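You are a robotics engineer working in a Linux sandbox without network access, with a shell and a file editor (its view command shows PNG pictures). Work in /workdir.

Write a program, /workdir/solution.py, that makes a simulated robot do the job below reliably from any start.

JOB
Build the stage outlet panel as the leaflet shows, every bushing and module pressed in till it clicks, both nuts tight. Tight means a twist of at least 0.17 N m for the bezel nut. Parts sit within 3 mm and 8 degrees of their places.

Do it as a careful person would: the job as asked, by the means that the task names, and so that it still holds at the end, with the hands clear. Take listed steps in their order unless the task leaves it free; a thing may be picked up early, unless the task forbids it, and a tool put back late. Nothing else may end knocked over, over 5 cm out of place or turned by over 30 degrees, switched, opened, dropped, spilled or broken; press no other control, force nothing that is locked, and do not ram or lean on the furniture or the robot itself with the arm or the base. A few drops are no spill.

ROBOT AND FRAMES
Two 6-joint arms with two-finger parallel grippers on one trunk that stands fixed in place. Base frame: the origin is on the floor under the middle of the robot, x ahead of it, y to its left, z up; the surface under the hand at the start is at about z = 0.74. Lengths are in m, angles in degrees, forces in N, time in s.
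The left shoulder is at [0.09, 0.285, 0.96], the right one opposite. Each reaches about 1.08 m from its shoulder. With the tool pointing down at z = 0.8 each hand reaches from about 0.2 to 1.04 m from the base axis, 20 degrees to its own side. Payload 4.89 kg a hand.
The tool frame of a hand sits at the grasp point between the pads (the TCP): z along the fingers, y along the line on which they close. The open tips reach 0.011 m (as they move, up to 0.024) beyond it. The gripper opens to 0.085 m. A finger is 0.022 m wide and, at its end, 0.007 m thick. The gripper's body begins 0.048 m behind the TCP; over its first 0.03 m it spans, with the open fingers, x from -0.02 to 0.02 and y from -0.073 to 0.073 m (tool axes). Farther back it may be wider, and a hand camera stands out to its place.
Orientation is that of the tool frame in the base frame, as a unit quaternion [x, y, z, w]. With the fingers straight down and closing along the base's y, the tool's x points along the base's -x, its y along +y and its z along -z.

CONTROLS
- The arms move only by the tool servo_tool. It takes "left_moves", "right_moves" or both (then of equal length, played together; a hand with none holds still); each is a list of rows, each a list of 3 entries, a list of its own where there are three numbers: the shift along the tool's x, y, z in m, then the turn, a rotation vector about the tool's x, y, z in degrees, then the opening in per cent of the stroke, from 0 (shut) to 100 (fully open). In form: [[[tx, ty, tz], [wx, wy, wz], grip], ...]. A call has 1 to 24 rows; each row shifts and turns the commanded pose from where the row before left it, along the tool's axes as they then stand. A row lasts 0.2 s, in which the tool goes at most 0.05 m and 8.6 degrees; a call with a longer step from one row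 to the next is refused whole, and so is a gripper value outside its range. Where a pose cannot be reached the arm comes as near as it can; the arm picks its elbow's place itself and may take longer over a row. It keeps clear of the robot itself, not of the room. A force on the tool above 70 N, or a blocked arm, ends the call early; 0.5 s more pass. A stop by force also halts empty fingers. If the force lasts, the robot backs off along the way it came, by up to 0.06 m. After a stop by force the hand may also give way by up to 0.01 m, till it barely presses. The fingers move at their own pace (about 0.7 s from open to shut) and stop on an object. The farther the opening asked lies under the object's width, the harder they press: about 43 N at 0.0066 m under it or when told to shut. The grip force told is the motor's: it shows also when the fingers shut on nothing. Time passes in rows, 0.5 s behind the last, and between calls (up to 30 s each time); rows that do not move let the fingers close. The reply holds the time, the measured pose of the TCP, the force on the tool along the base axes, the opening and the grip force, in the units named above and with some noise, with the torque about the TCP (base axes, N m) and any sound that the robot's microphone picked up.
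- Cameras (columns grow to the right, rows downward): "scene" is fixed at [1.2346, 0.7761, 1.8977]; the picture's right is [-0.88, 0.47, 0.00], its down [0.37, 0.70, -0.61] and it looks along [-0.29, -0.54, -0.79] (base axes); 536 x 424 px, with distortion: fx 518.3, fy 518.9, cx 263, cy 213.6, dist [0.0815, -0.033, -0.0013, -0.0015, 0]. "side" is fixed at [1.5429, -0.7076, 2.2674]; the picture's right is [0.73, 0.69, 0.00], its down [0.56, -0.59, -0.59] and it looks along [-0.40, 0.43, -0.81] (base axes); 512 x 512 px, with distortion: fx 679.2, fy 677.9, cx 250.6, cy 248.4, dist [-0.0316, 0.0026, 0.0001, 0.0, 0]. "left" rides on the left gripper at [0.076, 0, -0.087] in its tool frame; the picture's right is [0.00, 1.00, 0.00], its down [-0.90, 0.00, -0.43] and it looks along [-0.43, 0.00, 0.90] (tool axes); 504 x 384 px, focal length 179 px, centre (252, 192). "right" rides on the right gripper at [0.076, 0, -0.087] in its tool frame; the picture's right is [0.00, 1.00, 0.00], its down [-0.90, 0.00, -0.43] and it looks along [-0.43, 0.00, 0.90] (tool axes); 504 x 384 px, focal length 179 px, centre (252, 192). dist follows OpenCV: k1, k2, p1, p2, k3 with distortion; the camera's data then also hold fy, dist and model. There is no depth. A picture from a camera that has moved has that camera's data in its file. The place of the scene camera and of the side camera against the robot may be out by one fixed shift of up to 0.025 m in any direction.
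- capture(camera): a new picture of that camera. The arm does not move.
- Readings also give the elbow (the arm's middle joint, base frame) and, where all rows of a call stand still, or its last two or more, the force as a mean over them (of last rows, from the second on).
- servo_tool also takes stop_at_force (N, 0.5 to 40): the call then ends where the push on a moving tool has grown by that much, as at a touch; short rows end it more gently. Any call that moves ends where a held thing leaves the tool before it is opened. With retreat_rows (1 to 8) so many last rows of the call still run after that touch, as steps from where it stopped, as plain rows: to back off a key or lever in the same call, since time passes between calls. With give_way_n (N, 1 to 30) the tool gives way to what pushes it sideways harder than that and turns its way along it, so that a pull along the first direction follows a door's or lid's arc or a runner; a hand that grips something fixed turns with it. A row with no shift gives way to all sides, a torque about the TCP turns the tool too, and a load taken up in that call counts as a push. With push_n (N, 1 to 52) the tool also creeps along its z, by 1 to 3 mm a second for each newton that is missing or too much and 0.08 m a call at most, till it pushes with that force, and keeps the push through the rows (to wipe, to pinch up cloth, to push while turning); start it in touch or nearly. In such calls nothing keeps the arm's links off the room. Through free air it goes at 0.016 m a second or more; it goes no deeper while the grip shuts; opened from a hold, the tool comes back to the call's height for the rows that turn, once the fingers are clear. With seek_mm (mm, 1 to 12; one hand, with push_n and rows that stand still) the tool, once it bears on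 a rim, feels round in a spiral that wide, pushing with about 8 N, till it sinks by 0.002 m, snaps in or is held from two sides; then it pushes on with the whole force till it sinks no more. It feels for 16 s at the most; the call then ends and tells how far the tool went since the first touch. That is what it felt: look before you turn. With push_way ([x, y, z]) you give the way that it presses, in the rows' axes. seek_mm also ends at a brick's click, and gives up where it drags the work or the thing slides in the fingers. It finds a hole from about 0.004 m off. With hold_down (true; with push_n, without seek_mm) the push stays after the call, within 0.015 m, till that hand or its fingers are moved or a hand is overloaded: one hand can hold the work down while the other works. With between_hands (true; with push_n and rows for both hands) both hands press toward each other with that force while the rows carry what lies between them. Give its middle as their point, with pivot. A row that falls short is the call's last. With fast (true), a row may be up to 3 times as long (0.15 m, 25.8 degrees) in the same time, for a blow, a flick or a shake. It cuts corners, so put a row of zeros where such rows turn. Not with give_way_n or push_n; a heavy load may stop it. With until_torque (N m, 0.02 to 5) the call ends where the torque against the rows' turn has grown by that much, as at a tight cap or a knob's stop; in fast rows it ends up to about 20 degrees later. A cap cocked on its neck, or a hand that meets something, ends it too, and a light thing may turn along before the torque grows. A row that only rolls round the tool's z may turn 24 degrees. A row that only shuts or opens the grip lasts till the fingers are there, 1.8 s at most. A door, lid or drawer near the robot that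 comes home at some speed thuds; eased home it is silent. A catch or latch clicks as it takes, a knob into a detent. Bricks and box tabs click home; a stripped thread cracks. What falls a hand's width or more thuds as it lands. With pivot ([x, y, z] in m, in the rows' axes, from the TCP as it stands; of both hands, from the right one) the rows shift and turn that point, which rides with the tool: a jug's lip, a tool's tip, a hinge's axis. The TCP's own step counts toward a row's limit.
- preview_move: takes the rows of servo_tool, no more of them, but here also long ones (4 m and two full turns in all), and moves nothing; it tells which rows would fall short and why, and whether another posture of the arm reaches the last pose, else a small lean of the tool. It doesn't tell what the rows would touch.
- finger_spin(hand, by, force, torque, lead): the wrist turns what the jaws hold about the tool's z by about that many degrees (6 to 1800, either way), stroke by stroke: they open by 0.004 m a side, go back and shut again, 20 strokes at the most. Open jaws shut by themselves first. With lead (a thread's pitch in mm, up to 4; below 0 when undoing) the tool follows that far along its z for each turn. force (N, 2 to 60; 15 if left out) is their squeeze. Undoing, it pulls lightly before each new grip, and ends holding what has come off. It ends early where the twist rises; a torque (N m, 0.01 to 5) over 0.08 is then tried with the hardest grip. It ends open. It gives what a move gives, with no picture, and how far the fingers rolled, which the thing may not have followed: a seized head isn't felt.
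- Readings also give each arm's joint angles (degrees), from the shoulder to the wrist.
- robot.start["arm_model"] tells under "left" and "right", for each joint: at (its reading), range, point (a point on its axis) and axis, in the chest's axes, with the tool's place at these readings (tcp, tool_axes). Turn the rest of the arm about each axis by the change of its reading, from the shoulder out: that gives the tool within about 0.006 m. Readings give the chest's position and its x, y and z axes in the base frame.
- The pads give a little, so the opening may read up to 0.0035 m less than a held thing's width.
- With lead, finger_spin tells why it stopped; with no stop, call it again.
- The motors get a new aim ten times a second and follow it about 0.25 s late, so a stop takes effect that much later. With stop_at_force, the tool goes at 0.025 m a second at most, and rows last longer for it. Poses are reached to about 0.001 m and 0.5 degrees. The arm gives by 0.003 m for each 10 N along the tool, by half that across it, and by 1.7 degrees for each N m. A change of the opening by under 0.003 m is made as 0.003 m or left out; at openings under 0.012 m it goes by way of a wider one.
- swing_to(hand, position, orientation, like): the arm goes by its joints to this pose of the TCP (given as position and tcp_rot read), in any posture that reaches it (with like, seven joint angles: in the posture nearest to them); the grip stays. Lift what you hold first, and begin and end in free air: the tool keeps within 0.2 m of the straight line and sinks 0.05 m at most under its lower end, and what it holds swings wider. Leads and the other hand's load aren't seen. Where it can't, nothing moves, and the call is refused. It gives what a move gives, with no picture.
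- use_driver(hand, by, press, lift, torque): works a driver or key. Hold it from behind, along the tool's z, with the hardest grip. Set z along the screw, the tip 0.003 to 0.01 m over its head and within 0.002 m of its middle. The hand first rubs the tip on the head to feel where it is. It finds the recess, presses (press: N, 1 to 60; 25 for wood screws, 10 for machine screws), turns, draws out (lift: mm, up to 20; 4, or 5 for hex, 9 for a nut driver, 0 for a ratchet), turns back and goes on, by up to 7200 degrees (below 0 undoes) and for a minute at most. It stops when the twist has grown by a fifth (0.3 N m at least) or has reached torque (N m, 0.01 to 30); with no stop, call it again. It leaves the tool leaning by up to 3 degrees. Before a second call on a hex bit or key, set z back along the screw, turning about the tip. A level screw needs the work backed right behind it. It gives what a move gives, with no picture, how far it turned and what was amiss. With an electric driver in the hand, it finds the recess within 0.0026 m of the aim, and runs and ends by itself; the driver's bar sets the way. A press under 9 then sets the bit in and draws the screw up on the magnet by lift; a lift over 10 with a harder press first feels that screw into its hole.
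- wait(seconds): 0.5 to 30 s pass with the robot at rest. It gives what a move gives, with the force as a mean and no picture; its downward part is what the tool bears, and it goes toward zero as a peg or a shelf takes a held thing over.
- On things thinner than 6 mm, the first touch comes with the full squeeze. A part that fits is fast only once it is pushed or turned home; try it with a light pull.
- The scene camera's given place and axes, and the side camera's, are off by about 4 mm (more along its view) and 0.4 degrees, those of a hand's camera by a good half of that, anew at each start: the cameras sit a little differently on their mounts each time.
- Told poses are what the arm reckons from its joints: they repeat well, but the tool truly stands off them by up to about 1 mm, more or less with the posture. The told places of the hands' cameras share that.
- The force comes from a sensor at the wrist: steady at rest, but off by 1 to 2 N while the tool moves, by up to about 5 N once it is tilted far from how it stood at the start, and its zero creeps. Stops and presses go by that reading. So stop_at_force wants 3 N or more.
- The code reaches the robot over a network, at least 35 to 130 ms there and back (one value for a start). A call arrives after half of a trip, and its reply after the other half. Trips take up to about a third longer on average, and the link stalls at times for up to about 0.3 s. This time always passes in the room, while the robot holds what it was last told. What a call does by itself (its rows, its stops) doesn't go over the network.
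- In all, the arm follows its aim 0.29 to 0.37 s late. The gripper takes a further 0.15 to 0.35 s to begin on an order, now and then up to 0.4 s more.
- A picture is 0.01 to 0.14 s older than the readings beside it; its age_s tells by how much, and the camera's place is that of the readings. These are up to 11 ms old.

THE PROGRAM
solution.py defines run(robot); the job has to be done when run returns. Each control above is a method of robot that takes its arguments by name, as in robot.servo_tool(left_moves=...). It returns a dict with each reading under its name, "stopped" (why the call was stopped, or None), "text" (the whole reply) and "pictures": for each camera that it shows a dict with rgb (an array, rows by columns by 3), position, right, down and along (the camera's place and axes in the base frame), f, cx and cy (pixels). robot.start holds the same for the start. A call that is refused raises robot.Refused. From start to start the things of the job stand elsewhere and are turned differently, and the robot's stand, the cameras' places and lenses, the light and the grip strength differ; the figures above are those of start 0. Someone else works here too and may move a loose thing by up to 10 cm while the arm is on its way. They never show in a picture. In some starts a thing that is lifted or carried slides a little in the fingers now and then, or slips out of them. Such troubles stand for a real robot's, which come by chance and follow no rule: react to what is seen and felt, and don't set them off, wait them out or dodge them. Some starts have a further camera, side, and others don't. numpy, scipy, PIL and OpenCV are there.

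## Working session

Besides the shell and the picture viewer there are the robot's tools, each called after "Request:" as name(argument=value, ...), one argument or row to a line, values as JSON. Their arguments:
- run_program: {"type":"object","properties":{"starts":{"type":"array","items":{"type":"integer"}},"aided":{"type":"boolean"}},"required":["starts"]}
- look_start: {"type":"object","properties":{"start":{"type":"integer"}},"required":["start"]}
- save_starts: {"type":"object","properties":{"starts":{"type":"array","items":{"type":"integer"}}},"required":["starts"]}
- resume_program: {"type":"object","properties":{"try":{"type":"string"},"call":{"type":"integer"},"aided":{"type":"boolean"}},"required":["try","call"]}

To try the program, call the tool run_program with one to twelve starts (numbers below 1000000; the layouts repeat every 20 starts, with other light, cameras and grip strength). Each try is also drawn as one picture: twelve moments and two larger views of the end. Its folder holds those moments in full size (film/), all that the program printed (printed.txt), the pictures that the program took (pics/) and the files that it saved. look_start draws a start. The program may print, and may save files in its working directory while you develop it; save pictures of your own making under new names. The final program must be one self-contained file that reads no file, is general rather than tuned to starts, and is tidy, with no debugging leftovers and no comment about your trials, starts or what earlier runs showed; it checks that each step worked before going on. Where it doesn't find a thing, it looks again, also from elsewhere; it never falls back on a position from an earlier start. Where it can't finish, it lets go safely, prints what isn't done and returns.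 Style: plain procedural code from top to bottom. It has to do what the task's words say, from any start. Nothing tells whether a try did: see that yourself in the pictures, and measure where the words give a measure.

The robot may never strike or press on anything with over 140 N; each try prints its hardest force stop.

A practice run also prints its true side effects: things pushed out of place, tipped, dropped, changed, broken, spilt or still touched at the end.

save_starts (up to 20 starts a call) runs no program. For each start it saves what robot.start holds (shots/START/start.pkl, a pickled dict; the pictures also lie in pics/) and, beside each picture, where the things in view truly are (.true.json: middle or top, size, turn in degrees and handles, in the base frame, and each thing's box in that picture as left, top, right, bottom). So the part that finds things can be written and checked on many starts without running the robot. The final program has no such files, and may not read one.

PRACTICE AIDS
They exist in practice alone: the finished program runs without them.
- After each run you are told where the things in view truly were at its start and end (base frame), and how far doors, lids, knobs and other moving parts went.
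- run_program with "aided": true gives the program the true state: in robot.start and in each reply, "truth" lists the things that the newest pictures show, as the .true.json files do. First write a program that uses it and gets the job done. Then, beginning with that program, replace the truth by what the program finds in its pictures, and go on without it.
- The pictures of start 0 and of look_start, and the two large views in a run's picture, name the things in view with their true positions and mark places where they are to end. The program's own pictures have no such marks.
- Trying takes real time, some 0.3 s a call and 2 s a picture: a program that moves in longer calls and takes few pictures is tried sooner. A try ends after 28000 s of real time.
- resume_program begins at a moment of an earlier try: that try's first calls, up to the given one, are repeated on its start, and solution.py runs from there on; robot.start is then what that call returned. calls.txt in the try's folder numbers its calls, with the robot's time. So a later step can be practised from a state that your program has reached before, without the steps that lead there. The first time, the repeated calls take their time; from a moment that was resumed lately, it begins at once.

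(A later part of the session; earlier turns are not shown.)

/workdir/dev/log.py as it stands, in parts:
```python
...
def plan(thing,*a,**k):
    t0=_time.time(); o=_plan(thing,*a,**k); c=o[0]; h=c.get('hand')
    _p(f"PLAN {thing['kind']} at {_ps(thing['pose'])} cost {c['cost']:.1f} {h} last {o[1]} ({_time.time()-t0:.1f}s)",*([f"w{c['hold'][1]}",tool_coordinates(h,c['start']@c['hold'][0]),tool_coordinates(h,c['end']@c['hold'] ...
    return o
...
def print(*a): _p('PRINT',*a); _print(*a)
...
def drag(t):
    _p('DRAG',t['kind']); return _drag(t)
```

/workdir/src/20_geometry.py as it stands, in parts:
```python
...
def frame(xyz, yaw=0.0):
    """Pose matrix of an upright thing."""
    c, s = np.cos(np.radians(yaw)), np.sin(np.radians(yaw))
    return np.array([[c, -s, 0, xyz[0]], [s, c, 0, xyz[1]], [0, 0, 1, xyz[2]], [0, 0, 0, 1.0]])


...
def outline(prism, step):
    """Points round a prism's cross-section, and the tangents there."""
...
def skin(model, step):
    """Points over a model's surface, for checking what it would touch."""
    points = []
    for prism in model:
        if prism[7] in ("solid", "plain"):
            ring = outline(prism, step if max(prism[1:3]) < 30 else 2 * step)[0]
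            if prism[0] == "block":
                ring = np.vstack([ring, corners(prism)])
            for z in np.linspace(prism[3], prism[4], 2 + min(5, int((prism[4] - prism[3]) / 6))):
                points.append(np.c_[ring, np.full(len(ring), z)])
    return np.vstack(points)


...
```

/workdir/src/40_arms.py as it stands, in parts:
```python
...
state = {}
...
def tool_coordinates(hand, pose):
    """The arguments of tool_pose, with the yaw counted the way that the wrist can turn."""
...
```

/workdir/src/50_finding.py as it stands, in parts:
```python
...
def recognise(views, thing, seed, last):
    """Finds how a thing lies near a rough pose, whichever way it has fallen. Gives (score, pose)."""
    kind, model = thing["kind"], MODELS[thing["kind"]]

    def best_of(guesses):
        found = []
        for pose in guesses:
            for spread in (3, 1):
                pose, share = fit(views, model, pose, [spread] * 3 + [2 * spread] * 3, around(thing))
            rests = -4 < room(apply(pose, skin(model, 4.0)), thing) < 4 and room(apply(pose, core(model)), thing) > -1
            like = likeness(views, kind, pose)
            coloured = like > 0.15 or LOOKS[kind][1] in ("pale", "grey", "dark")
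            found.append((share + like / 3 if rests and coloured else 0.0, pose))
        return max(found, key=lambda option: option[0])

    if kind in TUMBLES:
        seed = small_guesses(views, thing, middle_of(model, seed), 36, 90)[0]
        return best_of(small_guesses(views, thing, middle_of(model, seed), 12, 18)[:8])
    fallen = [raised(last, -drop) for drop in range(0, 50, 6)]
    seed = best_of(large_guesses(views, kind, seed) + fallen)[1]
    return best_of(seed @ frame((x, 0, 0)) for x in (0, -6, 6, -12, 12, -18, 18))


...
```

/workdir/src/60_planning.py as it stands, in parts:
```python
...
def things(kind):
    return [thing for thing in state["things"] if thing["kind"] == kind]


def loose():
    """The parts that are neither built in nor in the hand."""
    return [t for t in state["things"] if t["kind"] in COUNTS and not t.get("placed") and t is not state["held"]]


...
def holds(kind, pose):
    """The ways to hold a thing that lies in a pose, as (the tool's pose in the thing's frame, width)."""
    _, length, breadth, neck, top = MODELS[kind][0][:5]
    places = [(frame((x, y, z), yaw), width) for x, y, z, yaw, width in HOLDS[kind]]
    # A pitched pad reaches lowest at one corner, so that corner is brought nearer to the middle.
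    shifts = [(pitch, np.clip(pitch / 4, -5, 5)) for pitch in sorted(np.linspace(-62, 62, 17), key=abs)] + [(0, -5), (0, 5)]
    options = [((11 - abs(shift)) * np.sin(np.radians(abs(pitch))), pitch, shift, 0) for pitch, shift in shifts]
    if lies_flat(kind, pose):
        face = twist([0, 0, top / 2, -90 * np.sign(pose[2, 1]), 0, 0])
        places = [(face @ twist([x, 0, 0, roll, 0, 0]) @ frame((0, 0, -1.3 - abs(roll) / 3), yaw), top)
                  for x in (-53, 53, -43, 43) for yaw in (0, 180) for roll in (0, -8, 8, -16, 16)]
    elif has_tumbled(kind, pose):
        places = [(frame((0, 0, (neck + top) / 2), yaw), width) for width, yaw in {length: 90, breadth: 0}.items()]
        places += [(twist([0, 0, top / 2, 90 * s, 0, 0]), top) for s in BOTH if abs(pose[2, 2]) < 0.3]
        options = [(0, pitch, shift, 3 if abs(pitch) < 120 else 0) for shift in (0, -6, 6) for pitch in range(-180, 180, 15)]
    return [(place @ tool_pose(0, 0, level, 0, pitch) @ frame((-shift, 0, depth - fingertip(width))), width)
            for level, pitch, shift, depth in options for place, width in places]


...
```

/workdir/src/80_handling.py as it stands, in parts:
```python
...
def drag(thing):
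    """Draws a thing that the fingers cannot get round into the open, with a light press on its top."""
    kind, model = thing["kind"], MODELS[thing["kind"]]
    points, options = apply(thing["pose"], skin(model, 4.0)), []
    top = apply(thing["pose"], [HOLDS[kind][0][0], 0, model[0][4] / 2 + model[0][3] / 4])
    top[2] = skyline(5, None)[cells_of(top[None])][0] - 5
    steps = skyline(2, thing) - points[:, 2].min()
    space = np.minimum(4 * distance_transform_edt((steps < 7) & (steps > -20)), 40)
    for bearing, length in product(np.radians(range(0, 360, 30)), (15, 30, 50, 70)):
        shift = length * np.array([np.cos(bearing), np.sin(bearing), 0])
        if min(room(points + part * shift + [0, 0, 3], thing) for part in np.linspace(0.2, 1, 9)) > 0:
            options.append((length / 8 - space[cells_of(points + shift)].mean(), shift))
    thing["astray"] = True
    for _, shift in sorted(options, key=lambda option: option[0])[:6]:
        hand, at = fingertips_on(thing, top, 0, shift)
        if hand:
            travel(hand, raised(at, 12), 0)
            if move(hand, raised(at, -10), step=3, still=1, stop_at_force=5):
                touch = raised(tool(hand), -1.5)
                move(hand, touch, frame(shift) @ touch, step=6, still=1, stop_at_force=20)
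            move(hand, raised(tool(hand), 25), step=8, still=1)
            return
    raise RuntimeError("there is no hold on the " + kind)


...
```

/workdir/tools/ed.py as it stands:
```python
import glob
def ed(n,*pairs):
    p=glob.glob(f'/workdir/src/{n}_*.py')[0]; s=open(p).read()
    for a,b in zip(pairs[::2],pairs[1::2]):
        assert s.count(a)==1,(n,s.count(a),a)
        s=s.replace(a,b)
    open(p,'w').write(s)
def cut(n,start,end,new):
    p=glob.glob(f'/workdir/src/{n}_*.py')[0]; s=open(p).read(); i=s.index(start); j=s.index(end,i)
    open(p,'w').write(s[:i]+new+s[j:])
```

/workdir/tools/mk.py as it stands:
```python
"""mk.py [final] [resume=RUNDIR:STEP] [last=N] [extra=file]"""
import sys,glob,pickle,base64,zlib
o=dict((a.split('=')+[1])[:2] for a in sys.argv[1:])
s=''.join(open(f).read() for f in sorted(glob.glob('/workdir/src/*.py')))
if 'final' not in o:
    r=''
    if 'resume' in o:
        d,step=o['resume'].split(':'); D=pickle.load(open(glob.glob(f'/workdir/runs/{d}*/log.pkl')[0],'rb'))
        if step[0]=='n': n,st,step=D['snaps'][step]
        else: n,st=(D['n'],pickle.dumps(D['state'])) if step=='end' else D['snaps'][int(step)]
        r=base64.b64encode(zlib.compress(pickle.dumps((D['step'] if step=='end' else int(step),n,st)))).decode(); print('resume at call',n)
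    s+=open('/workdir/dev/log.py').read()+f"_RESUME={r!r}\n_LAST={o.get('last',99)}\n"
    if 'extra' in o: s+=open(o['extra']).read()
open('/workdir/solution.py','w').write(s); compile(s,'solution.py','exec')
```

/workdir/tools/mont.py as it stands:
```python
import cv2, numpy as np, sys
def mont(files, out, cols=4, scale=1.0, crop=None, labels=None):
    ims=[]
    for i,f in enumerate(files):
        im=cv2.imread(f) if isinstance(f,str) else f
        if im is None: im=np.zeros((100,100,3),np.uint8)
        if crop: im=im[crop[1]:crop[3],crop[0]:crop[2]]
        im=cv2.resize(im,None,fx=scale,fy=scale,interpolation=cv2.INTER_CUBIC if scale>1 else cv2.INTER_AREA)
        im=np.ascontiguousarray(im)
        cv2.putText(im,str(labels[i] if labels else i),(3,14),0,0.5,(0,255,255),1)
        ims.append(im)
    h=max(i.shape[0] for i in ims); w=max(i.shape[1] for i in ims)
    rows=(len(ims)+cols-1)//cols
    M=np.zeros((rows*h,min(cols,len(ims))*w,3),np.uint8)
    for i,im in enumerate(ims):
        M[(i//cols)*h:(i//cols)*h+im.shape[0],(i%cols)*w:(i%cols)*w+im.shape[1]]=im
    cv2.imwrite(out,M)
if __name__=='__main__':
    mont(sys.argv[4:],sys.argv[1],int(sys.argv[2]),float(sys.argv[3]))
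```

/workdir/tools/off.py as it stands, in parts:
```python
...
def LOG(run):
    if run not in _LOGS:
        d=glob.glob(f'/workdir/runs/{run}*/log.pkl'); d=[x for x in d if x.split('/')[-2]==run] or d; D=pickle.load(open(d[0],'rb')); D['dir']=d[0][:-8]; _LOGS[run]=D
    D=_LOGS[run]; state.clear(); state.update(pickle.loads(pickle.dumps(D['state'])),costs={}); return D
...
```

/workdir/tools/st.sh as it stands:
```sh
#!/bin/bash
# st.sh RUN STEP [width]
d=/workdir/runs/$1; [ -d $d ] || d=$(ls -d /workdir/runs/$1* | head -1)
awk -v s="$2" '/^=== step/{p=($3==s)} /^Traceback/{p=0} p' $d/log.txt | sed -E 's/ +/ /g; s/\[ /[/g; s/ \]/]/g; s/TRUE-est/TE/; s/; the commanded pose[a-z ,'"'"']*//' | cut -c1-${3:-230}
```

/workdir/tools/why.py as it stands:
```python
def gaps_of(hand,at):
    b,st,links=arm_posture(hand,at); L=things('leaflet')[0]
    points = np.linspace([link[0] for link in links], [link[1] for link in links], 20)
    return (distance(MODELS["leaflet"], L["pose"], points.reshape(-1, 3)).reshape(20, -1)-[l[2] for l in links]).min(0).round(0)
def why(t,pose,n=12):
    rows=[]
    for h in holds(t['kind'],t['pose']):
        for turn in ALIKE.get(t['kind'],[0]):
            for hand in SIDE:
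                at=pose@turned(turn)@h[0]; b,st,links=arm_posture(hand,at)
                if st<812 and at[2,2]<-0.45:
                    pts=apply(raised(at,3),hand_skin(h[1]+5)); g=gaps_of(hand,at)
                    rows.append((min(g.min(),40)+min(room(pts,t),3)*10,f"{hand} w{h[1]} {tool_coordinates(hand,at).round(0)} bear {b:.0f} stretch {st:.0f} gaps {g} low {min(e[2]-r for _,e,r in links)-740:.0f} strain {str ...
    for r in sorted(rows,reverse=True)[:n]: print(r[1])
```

```bash
cd /workdir && python3 - <<'E'
exec(open('tools/ed.py').read())
ed(20,'''        if prism[7] in ("solid", "plain"):
            ring = outline(''','''        if prism[7] != "mark":
            ring = outline(''')
ed(50,'return best_of(seed @ frame((x, 0, 0)) for x in (0, -6, 6, -12, 12, -18, 18))','return best_of([seed] + [seed @ frame(by * axis) for by in (-8, 8, -17, 17) for axis in np.eye(3)[:2]])')
ed(60,'[(0, -5), (0, 5)]','[(0, -7.5), (0, 7.5)]')
ed(80,'fingertips_on(thing, top, 0, shift)','fingertips_on(thing, top + 5 * shift / norm(shift), 0, shift)')
E
cat > /tmp/a.py <<'E'
exec(open('/workdir/tools/off.py').read()); exec(open('/workdir/tools/why.py').read())
D=LOG('022_start18'); state.update(pickle.loads(D['snaps'][3][1]))
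t=[t for t in loose() if t['kind']=='bushing'][0]; B=things('box')[0]
c,l=plan(t,B['pose']@frame((0,0,8))); print(c['cost'],l)
_f=fingertips_on
def fingertips_on(*a):
    o=_f(*a); print(a[1:],o[0],o[0] and tool_coordinates(*o)); return None,None
drag(t)
E
python3 /tmp/a.py 2>&1 | tail -12 | cut -c1-150; tools/st.sh 022_start14 14 200 | sed -E 's/T\[[^]]*\]//' | grep -A5 DRAG;  tools/st.sh 022_start18 19 200 | sed -E 's/T\[[^]]*\]//' | grep -A5 DRAG
```

```text
(array([776.72,   3.49, 758.01]), 0, array([-43.3,  25. ,   0. ])) left [770.1    3.49 783.77   0.   -10.     0.  ]
(array([776.05,   0.99, 758.01]), 0, array([-50.,   0.,   0.])) right [769.43   0.99 783.77   0.   -10.     0.  ]
(array([776.72,  -1.51, 758.01]), 0, array([-43.3, -25. ,   0. ])) right [770.1   -1.51 783.77   0.   -10.     0.  ]
(array([776.72,   3.49, 758.01]), 0, array([-25.98,  15.  ,   0.  ])) left [770.1    3.49 783.77   0.   -10.     0.  ]
(array([776.72,  -1.51, 758.01]), 0, array([-25.98, -15.  ,   0.  ])) right [770.1   -1.51 783.77   0.   -10.     0.  ]
Traceback (most recent call last):
  File "/tmp/a.py", line 8, in <module>
    drag(t)
    ~~~~^^^
  File "/workdir/src/80_handling.py", line 224, in drag
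    raise RuntimeError("there is no hold on the " + kind)
RuntimeError: there is no hold on the bushing
DRAG data module
 #605 t1272.3 travel l [833.4 113.2 825.8 0. 0. -0.2] e[-0.1 -0. 0.4] F[-0.3 0.1 0.9]  op 0.0/35.6 
 #606 t1274.4 drag l [833.8 112.8 813.3 0. 0. -0.2] e[0. 0. 0.] F[-0.5 0. 1.3]  op 0.0/35.0 stopped in row 7 (left hand): the force on the tool changed by as much as was asked
 #607 t1277.4 drag l [833.3 163.4 811.6 -0. 0. -0.2] e[-0.5 0.6 -0.2] F[-0.5 -0.5 0.7]  op 0.0/35.9 
 #608 t1279.1 drag l [833.7 164.1 836.2 0. 0. -0.2] e[0.4 0.7 -0.4] F[-0.5 -0.2 0.4]  op 0.0/35.7 
SEARCH data module from [833.5 113.2 756.6] y4.1 t0.0 at n608
DRAG nut
 #1825 t4304.6 travel l [641.4 195.2 798.4 60. -22.6 -39.] e[0. -0.3 -0.3] F[-0.6 0.2 1.]  op 0.0/34.0 
 #1826 t4306.6 drag l [641.7 195.5 786.2 60. -22.6 -39.] e[0. 0. 0.] F[-0.7 0.9 1.6]  op 0.0/34.3 stopped in row 7 (left hand): the force on the tool changed by as much as was ask
 #1827 t4310.6 drag l [712.3 195.5 784.3 60. -22.6 -39.] e[0.6 0. -0.4] F[-0.9 -0.1 0.8]  op 0.0/33.7 
 #1828 t4312.3 drag l [712.7 196. 809.4 60. -22.6 -39.] e[0.4 0.5 0.1] F[-1. 0.4 0.6]  op 0.0/33.9 
SEARCH nut from [636. 183.9 759.6] y-100.0 t156.5 at n1828
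```

```bash
cd /workdir && python3 /tmp/a.py 2>&1 | head -1; cp -r src src_v4; python3 tools/mk.py last=8 extra=dev/drop.py
```

```text
5.8407698759363615 True
```

Request:
run_program(
  starts=[12,13,15,16,18,7],
  aided=true,
)

```text
start 12: the program ran to its end; ended at 1526 s after 638 calls; force stops 0; side effects: none; picture: runs/023_start12/film.png
truly, at the start (base frame, m): barrier strip middle [0.935, -0.275, 0.765], turned 90.0 degrees; barrier strip middle [0.895, -0.275, 0.765], turned 90.0 degrees; power faceplate middle [0.887, 0.293, 0.751], turned 89.0 degrees; audio faceplate middle [0.939, 0.409, 0.751], turned 111.0 degrees; data faceplate middle [0.995, 0.187, 0.751], turned 63.0 degrees; panel bezel middle [0.734, -0.338, 0.745], turned 111.0 degrees; cable bushing middle [0.732, -0.087, 0.749], turned 66.0 degrees; cable bushing middle [0.723, -0.02, 0.749], turned 90.0 degrees; cable bushing middle [0.749, 0.087, 0.749], turned 109.0 degrees; power module middle [0.815, 0.191, 0.756], turned 114.0 degrees; power module middle [0.699, 0.188, 0.756], turned 72.0 degrees; audio module middle [0.759, 0.185, 0.756], turned 97.0 degrees; audio module middle [0.821, 0.356, 0.756], turned 88.0 degrees; audio module middle [0.774, 0.25, 0.756], turned 66.0 degrees; audio module middle [0.584, 0.285, 0.756], turned 63.0 degrees; data module middle [0.745, 0.316, 0.756], turned 85.0 degrees
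truly, at the end (base frame, m): barrier strip middle [0.865, 0.032, 0.776], turned 0.0 degrees; barrier strip middle [0.865, -0.031, 0.776], turned 0.0 degrees; power faceplate middle [0.865, -0.061, 0.801], turned 90.0 degrees; audio faceplate middle [0.865, 0.0, 0.801], turned 90.0 degrees; data faceplate middle [0.864, 0.062, 0.801], turned 90.0 degrees; panel bezel middle [0.734, -0.338, 0.745], turned 111.0 degrees; cable bushing middle [0.865, -0.062, 0.757], turned -166.0 degrees; cable bushing middle [0.865, 0.062, 0.757], turned -46.0 degrees; cable bushing middle [0.865, 0.0, 0.757], turned 168.0 degrees; power module middle [0.815, 0.191, 0.756], turned 114.0 degrees; power module middle [0.699, 0.188, 0.756], turned 72.0 degrees; audio module middle [0.759, 0.185, 0.756], turned 97.0 degrees; audio module middle [0.821, 0.356, 0.756], turned 88.0 degrees; audio module middle [0.774, 0.25, 0.756], turned 66.0 degrees; audio module middle [0.584, 0.285, 0.756], turned 63.0 degrees; data module middle [0.745, 0.316, 0.756], turned 85.0 degrees

start 13: the program ran to its end; ended at 2859 s after 1135 calls; force stops 0; side effects: none; picture: runs/023_start13/film.png
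truly, at the start (base frame, m): barrier strip middle [0.935, -0.275, 0.765], turned 90.0 degrees; barrier strip middle [0.895, -0.275, 0.765], turned 90.0 degrees; power faceplate middle [0.885, 0.298, 0.751], turned 87.0 degrees; audio faceplate middle [0.939, 0.405, 0.751], turned 84.0 degrees; data faceplate middle [0.873, 0.202, 0.751], turned 105.0 degrees; panel bezel middle [0.726, -0.339, 0.745], turned 88.0 degrees; cable bushing middle [0.769, -0.07, 0.749], turned 86.0 degrees; cable bushing middle [0.717, -0.042, 0.749], turned 110.0 degrees; cable bushing middle [0.689, 0.02, 0.749], turned 55.0 degrees; power module middle [0.761, 0.152, 0.756], turned 84.0 degrees; power module middle [0.67, 0.152, 0.756], turned 70.0 degrees; audio module middle [0.764, 0.269, 0.756], turned 58.0 degrees; audio module middle [0.822, 0.364, 0.756], turned 102.0 degrees; audio module middle [0.646, 0.263, 0.756], turned 85.0 degrees; audio module middle [0.748, 0.205, 0.756], turned 65.0 degrees; data module middle [0.831, 0.417, 0.756], turned 64.0 degrees
truly, at the end (base frame, m): barrier strip middle [0.865, -0.031, 0.776], turned 0.0 degrees; barrier strip middle [0.866, 0.031, 0.776], turned 180.0 degrees; power faceplate middle [0.907, 0.101, 0.798], turned 141.0 degrees; audio faceplate middle [0.865, 0.0, 0.801], turned 90.0 degrees; data faceplate middle [0.866, 0.06, 0.801], turned 90.0 degrees; panel bezel middle [0.726, -0.339, 0.745], turned 88.0 degrees; cable bushing middle [0.865, -0.062, 0.757], turned -168.0 degrees; cable bushing middle [0.865, 0.062, 0.757], turned 74.0 degrees; cable bushing middle [0.865, 0.0, 0.757], turned 90.0 degrees; power module middle [0.761, 0.152, 0.756], turned 84.0 degrees; power module middle [0.67, 0.152, 0.756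], turned 70.0 degrees; audio module middle [0.764, 0.269, 0.756], turned 58.0 degrees; audio module middle [0.822, 0.364, 0.756], turned 102.0 degrees; audio module middle [0.646, 0.263, 0.756], turned 85.0 degrees; audio module middle [0.748, 0.205, 0.756], turned 65.0 degrees; data module middle [0.831, 0.417, 0.756], turned 64.0 degrees

start 15: the program ran to its end; ended at 2718 s after 1071 calls; force stops 0; side effects: none; picture: runs/023_start15/film.png
truly, at the start (base frame, m): barrier strip middle [0.935, -0.275, 0.765], turned 90.0 degrees; barrier strip middle [0.895, -0.275, 0.765], turned 90.0 degrees; power faceplate middle [0.947, 0.282, 0.751], turned 94.0 degrees; audio faceplate middle [0.882, 0.423, 0.751], turned 96.0 degrees; data faceplate middle [0.976, 0.182, 0.751], turned 86.0 degrees; panel bezel middle [0.75, -0.285, 0.745], turned 94.0 degrees; cable bushing middle [0.722, -0.102, 0.749], turned 91.0 degrees; cable bushing middle [0.753, 0.016, 0.749], turned 66.0 degrees; cable bushing middle [0.695, -0.048, 0.749], turned 69.0 degrees; power module middle [0.772, 0.193, 0.756], turned 97.0 degrees; power module middle [0.705, 0.129, 0.756], turned 99.0 degrees; audio module middle [0.847, 0.181, 0.756], turned 81.0 degrees; audio module middle [0.768, 0.283, 0.756], turned 85.0 degrees; audio module middle [0.835, 0.234, 0.756], turned 71.0 degrees; audio module middle [0.658, 0.331, 0.756], turned 67.0 degrees; data module middle [0.832, 0.318, 0.756], turned 114.0 degrees
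truly, at the end (base frame, m): barrier strip middle [0.865, 0.03, 0.775], turned 0.0 degrees; barrier strip middle [0.865, -0.031, 0.775], turned -180.0 degrees; power faceplate middle [0.947, 0.282, 0.751], turned 94.0 degrees; audio faceplate middle [0.882, 0.423, 0.751], turned 96.0 degrees; data faceplate middle [0.874, 0.079, 0.799], turned 123.0 degrees; panel bezel middle [0.75, -0.285, 0.745], turned 94.0 degrees; cable bushing middle [0.865, -0.062, 0.757], turned -147.0 degrees; cable bushing middle [0.865, 0.062, 0.757], turned -61.0 degrees; cable bushing middle [0.865, 0.0, 0.757], turned -150.0 degrees; power module middle [0.772, 0.193, 0.756], turned 97.0 degrees; power module middle [0.705, 0.129, 0.756], turned 99.0 degrees; audio module middle [0.847, 0.181, 0.756], turned 81.0 degrees; audio module middle [0.768, 0.283, 0.756], turned 85.0 degrees; audio module middle [0.835, 0.234, 0.756], turned 71.0 degrees; audio module middle [0.658, 0.331, 0.756], turned 67.0 degrees; data module middle [0.832, 0.318, 0.756], turned 114.0 degrees

start 16: the program ran to its end; ended at 1256 s after 561 calls; force stops 0; side effects: none; picture: runs/023_start16/film.png
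truly, at the start (base frame, m): barrier strip middle [0.935, -0.275, 0.765], turned 90.0 degrees; barrier strip middle [0.895, -0.275, 0.765], turned 90.0 degrees; power faceplate middle [0.892, 0.305, 0.751], turned 94.0 degrees; audio faceplate middle [0.87, 0.432, 0.751], turned 92.0 degrees; data faceplate middle [0.927, 0.199, 0.751], turned 83.0 degrees; panel bezel middle [0.76, -0.335, 0.745], turned 94.0 degrees; cable bushing middle [0.78, -0.095, 0.749], turned 58.0 degrees; cable bushing middle [0.729, 0.006, 0.749], turned 100.0 degrees; cable bushing middle [0.766, 0.062, 0.749], turned 96.0 degrees; power module middle [0.768, 0.153, 0.756], turned 77.0 degrees; power module middle [0.682, 0.07, 0.756], turned 98.0 degrees; audio module middle [0.749, 0.246, 0.756], turned 70.0 degrees; audio module middle [0.776, 0.316, 0.756], turned 84.0 degrees; audio module middle [0.687, 0.211, 0.756], turned 90.0 degrees; audio module middle [0.645, 0.257, 0.756], turned 100.0 degrees; data module middle [0.757, 0.396, 0.756], turned 82.0 degrees
truly, at the end (base frame, m): barrier strip middle [0.865, 0.031, 0.776], turned 0.0 degrees; barrier strip middle [0.864, -0.03, 0.775], turned 0.0 degrees; power faceplate middle [0.865, -0.062, 0.801], turned 90.0 degrees; audio faceplate middle [0.865, 0.0, 0.801], turned 90.0 degrees; data faceplate middle [0.865, 0.062, 0.801], turned 90.0 degrees; panel bezel middle [0.76, -0.335, 0.745], turned 94.0 degrees; cable bushing middle [0.865, -0.062, 0.757], turned 91.0 degrees; cable bushing middle [0.865, 0.0, 0.757], turned 120.0 degrees; cable bushing middle [0.865, 0.062, 0.757], turned -15.0 degrees; power module middle [0.768, 0.153, 0.756], turned 77.0 degrees; power module middle [0.682, 0.07, 0.756], turned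 98.0 degrees; audio module middle [0.749, 0.246, 0.756], turned 70.0 degrees; audio module middle [0.776, 0.316, 0.756], turned 84.0 degrees; audio module middle [0.687, 0.211, 0.756], turned 90.0 degrees; audio module middle [0.645, 0.257, 0.756], turned 100.0 degrees; data module middle [0.757, 0.396, 0.756], turned 82.0 degrees

start 18: the program ran to its end; ended at 2346 s after 1000 calls; force stops 0; side effects: none; picture: runs/023_start18/film.png
truly, at the start (base frame, m): barrier strip middle [0.935, -0.275, 0.765], turned 90.0 degrees; barrier strip middle [0.895, -0.275, 0.765], turned 90.0 degrees; power faceplate middle [0.903, 0.297, 0.751], turned 89.0 degrees; audio faceplate middle [0.92, 0.403, 0.751], turned 91.0 degrees; data faceplate middle [0.92, 0.212, 0.751], turned 86.0 degrees; panel bezel middle [0.764, -0.29, 0.745], turned 82.0 degrees; cable bushing middle [0.731, -0.074, 0.749], turned 67.0 degrees; cable bushing middle [0.78, 0.001, 0.749], turned 104.0 degrees; cable bushing middle [0.77, 0.106, 0.749], turned 120.0 degrees; power module middle [0.739, 0.187, 0.756], turned 91.0 degrees; power module middle [0.675, 0.206, 0.756], turned 91.0 degrees; audio module middle [0.815, 0.187, 0.756], turned 82.0 degrees; audio module middle [0.792, 0.271, 0.756], turned 79.0 degrees; audio module middle [0.743, 0.272, 0.756], turned 81.0 degrees; audio module middle [0.623, 0.255, 0.756], turned 86.0 degrees; data module middle [0.694, 0.287, 0.756], turned 116.0 degrees
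truly, at the end (base frame, m): barrier strip middle [0.865, -0.038, 0.765], turned 30.0 degrees; barrier strip middle [0.866, 0.031, 0.776], turned -180.0 degrees; power faceplate middle [0.903, 0.297, 0.751], turned 89.0 degrees; audio faceplate middle [0.92, 0.403, 0.751], turned 91.0 degrees; data faceplate middle [0.865, 0.061, 0.801], turned 90.0 degrees; panel bezel middle [0.764, -0.29, 0.745], turned 82.0 degrees; cable bushing middle [0.865, -0.062, 0.757], turned -168.0 degrees; cable bushing middle [0.865, 0.0, 0.757], turned 149.0 degrees; cable bushing middle [0.865, 0.062, 0.757], turned 93.0 degrees; power module middle [0.739, 0.187, 0.756], turned 91.0 degrees; power module middle [0.675, 0.206, 0.756], turned 91.0 degrees; audio module middle [0.815, 0.187, 0.756], turned 82.0 degrees; audio module middle [0.792, 0.271, 0.756], turned 79.0 degrees; audio module middle [0.743, 0.272, 0.756], turned 81.0 degrees; audio module middle [0.623, 0.255, 0.756], turned 86.0 degrees; data module middle [0.694, 0.287, 0.756], turned 116.0 degrees

start 7: the program ran to its end; ended at 1480 s after 636 calls; force stops 0; side effects: none; picture: runs/023_start7/film.png
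truly, at the start (base frame, m): barrier strip middle [0.935, -0.275, 0.765], turned 90.0 degrees; barrier strip middle [0.895, -0.275, 0.765], turned 90.0 degrees; power faceplate middle [0.956, 0.297, 0.751], turned 92.0 degrees; audio faceplate middle [0.923, 0.426, 0.751], turned 95.0 degrees; data faceplate middle [1.013, 0.134, 0.751], turned 76.0 degrees; panel bezel middle [0.752, -0.301, 0.745], turned 86.0 degrees; cable bushing middle [0.681, -0.071, 0.749], turned 109.0 degrees; cable bushing middle [0.779, -0.044, 0.749], turned 88.0 degrees; cable bushing middle [0.71, 0.007, 0.749], turned 108.0 degrees; power module middle [0.828, 0.209, 0.756], turned 73.0 degrees; power module middle [0.685, 0.193, 0.756], turned 122.0 degrees; audio module middle [0.853, 0.146, 0.756], turned 92.0 degrees; audio module middle [0.842, 0.336, 0.756], turned 88.0 degrees; audio module middle [0.834, 0.286, 0.756], turned 112.0 degrees; audio module middle [0.721, 0.326, 0.756], turned 60.0 degrees; data module middle [0.784, 0.298, 0.756], turned 108.0 degrees
truly, at the end (base frame, m): barrier strip middle [0.864, 0.031, 0.776], turned 0.0 degrees; barrier strip middle [0.864, -0.031, 0.776], turned 0.0 degrees; power faceplate middle [0.865, -0.062, 0.801], turned 90.0 degrees; audio faceplate middle [0.865, 0.0, 0.801], turned 90.0 degrees; data faceplate middle [0.865, 0.062, 0.801], turned 91.0 degrees; panel bezel middle [0.752, -0.301, 0.745], turned 86.0 degrees; cable bushing middle [0.865, 0.0, 0.757], turned -17.0 degrees; cable bushing middle [0.865, 0.062, 0.757], turned 163.0 degrees; cable bushing middle [0.865, -0.062, 0.757], turned 60.0 degrees; power module middle [0.828, 0.209, 0.756], turned 73.0 degrees; power module middle [0.685, 0.193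, 0.756], turned 122.0 degrees; audio module middle [0.853, 0.146, 0.756], turned 92.0 degrees; audio module middle [0.842, 0.336, 0.756], turned 88.0 degrees; audio module middle [0.834, 0.286, 0.756], turned 112.0 degrees; audio module middle [0.721, 0.326, 0.756], turned 60.0 degrees; data module middle [0.784, 0.298, 0.756], turned 108.0 degrees
```

```bash
cd /workdir; python3 tools/sum.py 023
```

```text
## 023_start12
1 bushing : OUT (820,56,756 t1 1.13)
2 bushing : OUT (736,-77,740 t1 1.21)
3 bushing : DRAG (820,58,756 t0 1.11) DRAG (816,60,756 t2 1.11) DRAG (820,58,764 t56 1.09) OUT (858,-2,756 t40 1.18)
4 strip : OUT (867,-196,747 t73 1.16) SLID
5 strip : OUT x1 (845,-2,781 t90 1.13) left arm has no clear  OUT (855,13,780 t87 1.15)
6 data : OUT (940,159,744 t9 1.13)
7 audio : OUT x6 (886,94,806 t14 1.04)
8 power : OUT (961,206,740 t0 1.11)
## 023_start13
1 bushing : OUT (723,-31,740 t0 1.23) a part has been moved (657,-72,740 t1 1.19)
2 bushing : OUT (853,-25,756 t0 1.12) a part has been moved (853,-25,756 t0 1.11)
3 bushing : OUT (706,-56,740 t0 1.23)
4 strip : OUT (865,21,766 t92 1.04)
5 strip : OUT (871,-19,777 t86 1.22) SLID
6 data : OUT (856,180,739 t0 1.12)
7 audio : OUT (918,303,750 t10 1.04)
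8 power : OUT x5 notthere x6 notthere x6 notthere x7 notthere x6 notthere x6 notthere FAILED
## 023_start15
1 bushing : OUT (867,40,756 t0 1.15)
2 bushing : OUT (840,-63,756 t2 1.07)
3 bushing : OUT (704,-12,740 t0 1.22)
4 strip : OUT (851,-204,748 t92 1.10)
5 strip : SLID OUT (852,-27,780 t96 1.15)
6 data : OUT x8 notthere x8 notthere x8 notthere x8 notthere x8 notthere x8 notthere FAILED
## 023_start16
1 bushing : OUT (860,37,756 t0 1.17)
2 bushing : OUT (855,-47,758 t1 1.09) a part has been moved (856,-47,757 t1 1.12)
3 bushing : OUT (827,70,774 t178 1.02) DRAG (828,66,774 t178 0.98) DRAG (848,33,771 t90 1.09)
4 strip : OUT (869,-198,754 t82 1.19)
5 strip : SLID OUT x2 (839,-17,784 t94 1.10) SLID SLID
6 data : OUT (917,169,744 t7 1.14)
7 audio : OUT (914,218,740 t1 1.14)
8 power : OUT (886,213,740 t0 1.13)
## 023_start18
1 bushing : notthere (696,107,740 t1 1.16) OUT (835,51,756 t0 1.15)
2 bushing : OUT (770,-108,740 t1 1.18)
3 bushing : OUT (829,-7,756 t0 1.18)
4 strip : OUT (852,23,771 t95 1.06) fingers missed  (852,23,768 t88 1.14)
5 strip : OUT (856,-24,756 t63 1.15) DRAG there is no hold on  (856,-23,756 t66 1.10) DRAG there is no hold on  (856,-23,756 t66 1.18) DRAG there is no hold on  ... there is no hold on  FAILED
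6 data : OUT x5 notthere x6 notthere x5 notthere x6 notthere x1 (538,168,836 t23 0.96 ERR343 t0) DRAG x6 DRAG FAILED
## 023_start7
1 bushing : OUT (849,54,773 t178 1.06)
2 bushing : OUT (829,-69,757 t0 1.07) notthere (704,491,754 t90 1.12)
3 bushing : DRAG x1 (830,-64,764 t56 1.08) OUT (853,5,774 t180 1.08) fingers met something  (853,5,774 t178 1.08) notthere (721,471,755 t90 1.12) SLID
4 strip : OUT (893,-150,774 t96 1.09)
5 strip : OUT (739,-24,771 t89 1.11)
6 data : OUT (971,149,746 t5 1.01)
7 audio : OUT (939,206,740 t0 1.11)
8 power : OUT (956,231,740 t0 1.07)
```

```bash
cd /workdir && ls && wc -l src/*.py && ls tools dev && ls runs 2>/dev/null | tail -30
```

```text
cal0.pkl
cal8.pkl
dev
pics
runs
shots
solution.py
src
src_v1
src_v2
src_v3
src_v4
start0
tools
v
   13 src/00_head.py
   99 src/10_models.py
  136 src/20_geometry.py
  126 src/30_fit.py
  151 src/40_arms.py
  253 src/50_finding.py
  261 src/60_planning.py
  202 src/70_looking.py
  253 src/80_handling.py
  112 src/90_job.py
 1606 total
dev:
drop.py
e1.py
e2.py
e3.py
e4.py
lib0.py
lib1.py
log.py
s1.py
x1.py
x2.py
x3.py

tools:
ba.py
ch.py
dims.py
dv.py
ed.py
fails.py
geo.py
mk.py
mont.py
off.py
ortho.py
pv.py
rec.py
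rp.py
st.sh
stats.py
sum.py
sum.sh
truth.py
why.py
018_start2
018_start3
018_start7
018_start8
018_start9
019_start8
020_start12
020_start13
020_start15
020_start16
021_start0
021_start14
021_start17
021_start18
021_start19
021_start2
021_start4
021_start5
021_start6
021_start9
022_start14
022_start18
022_start4
022_start5
023_start12
023_start13
023_start15
023_start16
023_start18
023_start7
```

```bash
cd /workdir && cat src/00_head.py src/10_models.py src/20_geometry.py
```

```text
"""Builds the stage outlet panel: bushings, barrier strips, faceplates, modules, bezel and nuts.

Lengths are in millimetres and angles in degrees. Poses are 4 x 4 matrices in the base frame.
"""
from itertools import product

import cv2
import numpy as np
from numpy.linalg import inv, norm
from scipy.ndimage import distance_transform_edt, grey_closing, grey_dilation
from scipy.spatial.transform import Rotation


# ------------------------------------------------------------------ shapes
# A model is a list of upright prisms, with z = 0 at the thing's foot. A "solid" has edges to look for and a
# "plain" one has none; a "hole" goes through the solids; a "mark" is only an outline.

def block(a, b, z0, z1, x=0.0, y=0.0, role="solid"):
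    return "block", a, b, z0, z1, x, y, role


def disc(a, z0, z1, x=0.0, y=0.0, role="solid"):
    return "round", a, a, z0, z1, x, y, role


def faceplate(holes):
    lips = [block(3, 54, 0, 6, x, 0, "plain") for x in (-64, 64)]
    return [block(140, 60, 6, 10), block(7.5, 40, 10, 23)] + lips + holes


BOTH = (-1, 1)
FLOOR, RIM, STUD_TOP, FACE = 16.0, 56.0, 78.5, 33.3
MODELS = {
    "box": [block(140, 250, 13, FLOOR, role="plain"), block(140, 250, FLOOR, FLOOR, role="mark"),
            block(140, 190, RIM, RIM, role="mark"), block(132.2, 182.2, RIM, RIM, role="mark")]
    + [disc(21.5, 13, FLOOR, 0, y, "hole") for y in (-62, 0, 62)]
    + [block(4, 190, FLOOR, RIM, 68 * s, 0, "plain") for s in BOTH]
    + [block(140, 4, FLOOR, RIM, 0, 93 * s, "plain") for s in BOTH]
    + [block(6, 3, FLOOR, 48, 63 * s, 31 * t + 3.65 * u) for s in BOTH for t in BOTH for u in BOTH]
    + [disc(13, FLOOR, 59, 0, 110 * s, "plain") for s in BOTH] + [disc(5.7, 59, STUD_TOP, 0, 110 * s) for s in BOTH]
    + [block(30, 288, 0, 13, 50 * s, 0, "plain") for s in BOTH],
    "bushing": [disc(30, 8, 18), disc(20, 0, 8), disc(14.3, 0, 18, role="hole")],
    "strip": [block(129.5, 3, 0, 39.5)],
    "power plate": faceplate([block(32, 32, 6, 10, 36 * s, 0, "hole") for s in BOTH]),
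    "audio plate": faceplate([disc(20.1, 6, 10, 36 * s, 14.5 * t, "hole") for s in BOTH for t in BOTH]),
    "data plate": faceplate([block(22, 18, 6, 10, 36 * s, 0, "hole") for s in BOTH]),
    "power module": [block(37.6, 37.6, 22.8, 32.5), block(30.5, 30.5, 2.5, 22.8), block(26, 26, 0, 2.5, role="plain"),
                     block(9.1, 2.5, FACE, FACE, -4.2, -5.75, "mark"), block(7.2, 2.5, FACE, FACE, -4.2, 5.75, "mark"),
                     disc(5.6, FACE, FACE, 7, 0, "mark")],
    "audio module": [disc(24.3, 22, 32.5), disc(18.2, 2.3, 22), disc(14, 0, 2.3, role="plain"),
                     disc(18.7, FACE, FACE, role="mark")],
    "data module": [block(26.8, 22.7, 22.8, 32.5), block(20.6, 16.6, 2.5, 22.8), block(16, 12, 0, 2.5, role="plain"),
                    block(9, 12.3, FACE, FACE, -1.3, 0, "mark")],
    "bezel": [block(156.5, 250, 0, 10), block(120.4, 178.3, 0, 10, role="hole")]
    + [disc(7.4, 0, 10, 0, 110 * s, "hole") for s in BOTH],
    "nut": [disc(22.2, 6, 15), disc(12, 0, 6, role="plain"), disc(5.7, 0, 15, role="hole")],
    "leaflet": [block(305, 420, -8, 0, -152.5)],
    "rack": [block(90, 110, 0, 5)] + [block(90, 4.5, 5, 19, 0, 20 * s + 4.8 * t) for s in BOTH for t in BOTH],
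}
COUNTS = {"bezel": 1, "strip": 2, "power plate": 1, "audio plate": 1, "data plate": 1, "power module": 2,
          "data module": 2, "nut": 2, "bushing": 3, "audio module": 4}

# How things look from above: the shape, the colour, two heights within it and the yaws to try.
HALF_TURN = np.arange(-90, 90, 4)
LOOKS = {
    "leaflet": ([block(200, 420, 0, 6)], "any", (2, 4), np.arange(-30, 31, 2)),
    "box": (MODELS["box"], "pale", (15,), np.arange(-45, 46, 3)),
    "bezel": (MODELS["bezel"], "grey", (2, 10), np.arange(-90, 90, 2)),
    "strip": (MODELS["strip"], "red", (25, 42), np.arange(-90, 90, 3)),
    "power plate": (MODELS["power plate"], "pale", (7, 10), HALF_TURN),
    "data plate": (MODELS["data plate"], "grey", (7, 10), HALF_TURN),
    "audio plate": (MODELS["audio plate"], "dark", (7, 10), HALF_TURN),
    "power module": (MODELS["power module"], "orange", (24, 32), np.arange(-45, 45, 6)),
    "data module": (MODELS["data module"], "blue", (24, 32), np.arange(-90, 90, 10)),
    "bushing": ([disc(30, 8, 18)], "dark", (9, 18), [0]),
    "audio module": (MODELS["audio module"], "grey", (24, 32), [0]),
    "nut": ([disc(22, 5, 14)], "brass", (6, 14), [0]),
}
# The marks that tell which way a module faces, and whether they are lighter or darker than the face.
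MARKS = {
    "power module": (-1, MODELS["power module"][3:]),
    "data module": (-1, [block(6, 12.3, 0, 40, 0.5), block(3, 5, 0, 40, 4.5)]),
    "audio module": (1, [disc(2.7, 0, 40, x, y) for x, y in ((-1.5, -3.8), (-1.5, 3.8), (3.8, 0))]),
}
# Where the fingers may take an upright thing: x, y, the pads' lowest z, the tool's yaw and the width there.
PLATE_HOLDS = ([(0, 0, 11.5, yaw, 7.5 if yaw % 180 else 40) for yaw in range(0, 360, 90)]
               + [(x, 0, 2, yaw, 60) for x in (-55, 55) for yaw in (0, 180)])
HOLDS = {
    "bushing": [(0, 0, 9.3, 0, 30)],
    "strip": [(0, 0, 22, yaw, 3) for yaw in (0, 180)],
    "power plate": PLATE_HOLDS, "audio plate": PLATE_HOLDS, "data plate": PLATE_HOLDS,
    "power module": [(0, 0, 23.3, yaw, 38) for yaw in range(0, 360, 90)],
    "audio module": [(0, 0, 23.3, yaw, 25) for yaw in range(0, 360, 15)],
    "data module": [(0, 0, 23.3, yaw, 27 if yaw % 180 else 23) for yaw in range(0, 360, 90)],
    "bezel": [(x, 0, 1.5, yaw, 18) for x in (-69, 69) for yaw in (90, 270)],
    "nut": [(0, 0, 4.5, 0, 22)],
}
# The turns that leave a thing as it was, and those that leave its shape as it was.
ALIKE = {"bushing": range(0, 360, 15), "nut": range(0, 360, 6), "strip": (0, 180)}
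SAME_SHAPE = {"bushing": range(0, 360, 10), "nut": range(0, 360, 10), "audio module": range(0, 360, 10),
              "power module": range(0, 360, 90), "data module": (0, 180)}
# The tilts at which a small thing can come to rest after a fall; the first is on its side.
TUMBLES = {"bushing": (90, 58, 180), "nut": (90, 47, 180), "power module": (81, 180), "audio module": (82, 180),
           "data module": (82, 180)}
# How far a thing goes into its place from the first touch.
DEPTHS = {"bushing": 8, "strip": 40, "power plate": 6, "audio plate": 6, "data plate": 6, "power module": 22,
          "audio module": 22, "data module": 22, "bezel": 19, "nut": 3.5}
CLICKING = ("bushing", "power module", "audio module", "data module")
# A nut's way down its stud, the thread's pitch and the torque in N m to tighten it with.
THREAD, PITCH, TORQUE = 6.0, 1.0, 0.26


# ------------------------------------------------------------------ geometry

def frame(xyz, yaw=0.0):
    """Pose matrix of an upright thing."""
    c, s = np.cos(np.radians(yaw)), np.sin(np.radians(yaw))
    return np.array([[c, -s, 0, xyz[0]], [s, c, 0, xyz[1]], [0, 0, 1, xyz[2]], [0, 0, 0, 1.0]])


def twist(step):
    """Pose matrix of a shift and a rotation vector."""
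    pose = np.eye(4)
    pose[:3, :3] = cv2.Rodrigues(np.radians(np.array(step[3:6], float)))[0]
    pose[:3, 3] = step[:3]
    return pose


def turned(yaw):
    return frame((0, 0, 0), yaw)


def raised(pose, by):
    return frame((0, 0, by)) @ pose


def apply(pose, points):
    return np.asarray(points, float) @ pose[:3, :3].T + pose[:3, 3]


def yaw_of(pose):
    return np.degrees(np.arctan2(pose[1, 0], pose[0, 0]))


def tilt_of(pose):
    return np.degrees(np.arccos(np.clip(pose[2, 2], -1, 1)))


def wrap(angle, period=360.0):
    return (angle + period / 2) % period - period / 2


def outline(prism, step):
    """Points round a prism's cross-section, and the tangents there."""
    shape, a, b, _, _, x, y, _ = prism
    if shape == "round":
        t = np.linspace(0, 2 * np.pi, max(8, int(np.pi * a / step)), endpoint=False)
        return np.c_[x + a / 2 * np.cos(t), y + a / 2 * np.sin(t)], np.c_[-np.sin(t), np.cos(t)]
    points, tangents = [], []
    for p, q in zip(corners(prism), np.roll(corners(prism), -1, axis=0)):
        n = max(1, int(norm(q - p) / step))
        points.append(p + (q - p) * (np.arange(n)[:, None] + 0.5) / n)
        tangents.append(np.tile((q - p) / norm(q - p), (n, 1)))
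    return np.vstack(points), np.vstack(tangents)


def corners(prism):
    if prism[0] == "round":
        return outline(prism, prism[1] / 7)[0]
    return np.array([[1, -1], [1, 1], [-1, 1], [-1, -1]]) * prism[1:3] / 2 + prism[5:7]


def skin(model, step):
    """Points over a model's surface, for checking what it would touch."""
    points = []
    for prism in model:
        if prism[7] != "mark":
            ring = outline(prism, step if max(prism[1:3]) < 30 else 2 * step)[0]
            if prism[0] == "block":
                ring = np.vstack([ring, corners(prism)])
            for z in np.linspace(prism[3], prism[4], 2 + min(5, int((prism[4] - prism[3]) / 6))):
                points.append(np.c_[ring, np.full(len(ring), z)])
    return np.vstack(points)


def core(model):
    """Points well within a model's first prism."""
    ring = corners(model[0])
    return np.c_[0.8 * ring, np.full(len(ring), np.mean(model[0][3:5]))]


def middle_of(model, pose):
    return apply(pose, [0, 0, max(prism[4] for prism in model) / 2])


def crossing(prism, starts, ways, grow):
    """Where rays enter and leave a prism, as fractions of their length."""
    shape, a, b, z0, z1, x, y, _ = prism
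    p = starts - [x, y, (z0 + z1) / 2]
    half = np.array([a, b, z1 - z0]) / 2 + grow
    ways = np.where(abs(ways) < 1e-9, 1e-9, ways)
    near, far = (-half * np.sign(ways) - p) / ways, (half * np.sign(ways) - p) / ways
    if shape == "round":
        square = (ways[:, :2] ** 2).sum(1)
        middle = -(p[:, :2] * ways[:, :2]).sum(1) / square
        reach = middle ** 2 - ((p[:, :2] ** 2).sum(1) - half[0] ** 2) / square
        reach = np.sign(reach) * np.sqrt(abs(reach))
        near[:, 0], far[:, 0] = middle - reach, middle + reach
    return np.maximum(near.max(1), 0), np.minimum(far.min(1), 1)


def hidden(model, pose, points, eye, grow=-0.05):
    """Which points a thing hides from the eye."""
    back = inv(pose)
    starts = apply(back, points)
    ways = apply(back, eye) - starts
    holes = [crossing(p, starts, ways, [-grow, -grow, abs(grow) + 0.1]) for p in model if p[7] == "hole"]
    covered = np.zeros(len(points), bool)
    for prism in model:
        if prism[7] in ("solid", "plain"):
            enter, leave = crossing(prism, starts, ways, grow)
            hit = enter < leave
            for opens, closes in holes:
                hit &= ~((opens <= enter) & (closes >= leave))
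            covered |= hit
    return covered


def prism_distance(prism, points):
    shape, a, b, z0, z1, x, y, _ = prism
    p = points - [x, y, (z0 + z1) / 2]
    if shape == "round":
        out = np.c_[np.hypot(p[:, 0], p[:, 1]) - a / 2, abs(p[:, 2]) - (z1 - z0) / 2]
    else:
        out = abs(p) - np.array([a, b, z1 - z0]) / 2
    return norm(np.maximum(out, 0), axis=1) + np.minimum(out.max(1), 0)


def distance(model, pose, points):
    """Signed distance of points from a thing."""
    local = apply(inv(pose), points)
    gap = np.min([prism_distance(p, local) for p in model if p[7] in ("solid", "plain")], axis=0)
    for p in model:
        if p[7] == "hole":
            gap = np.maximum(gap, -prism_distance(p[:3] + (p[3] - 10, p[4] + 10) + p[5:], local))
    return gap
```

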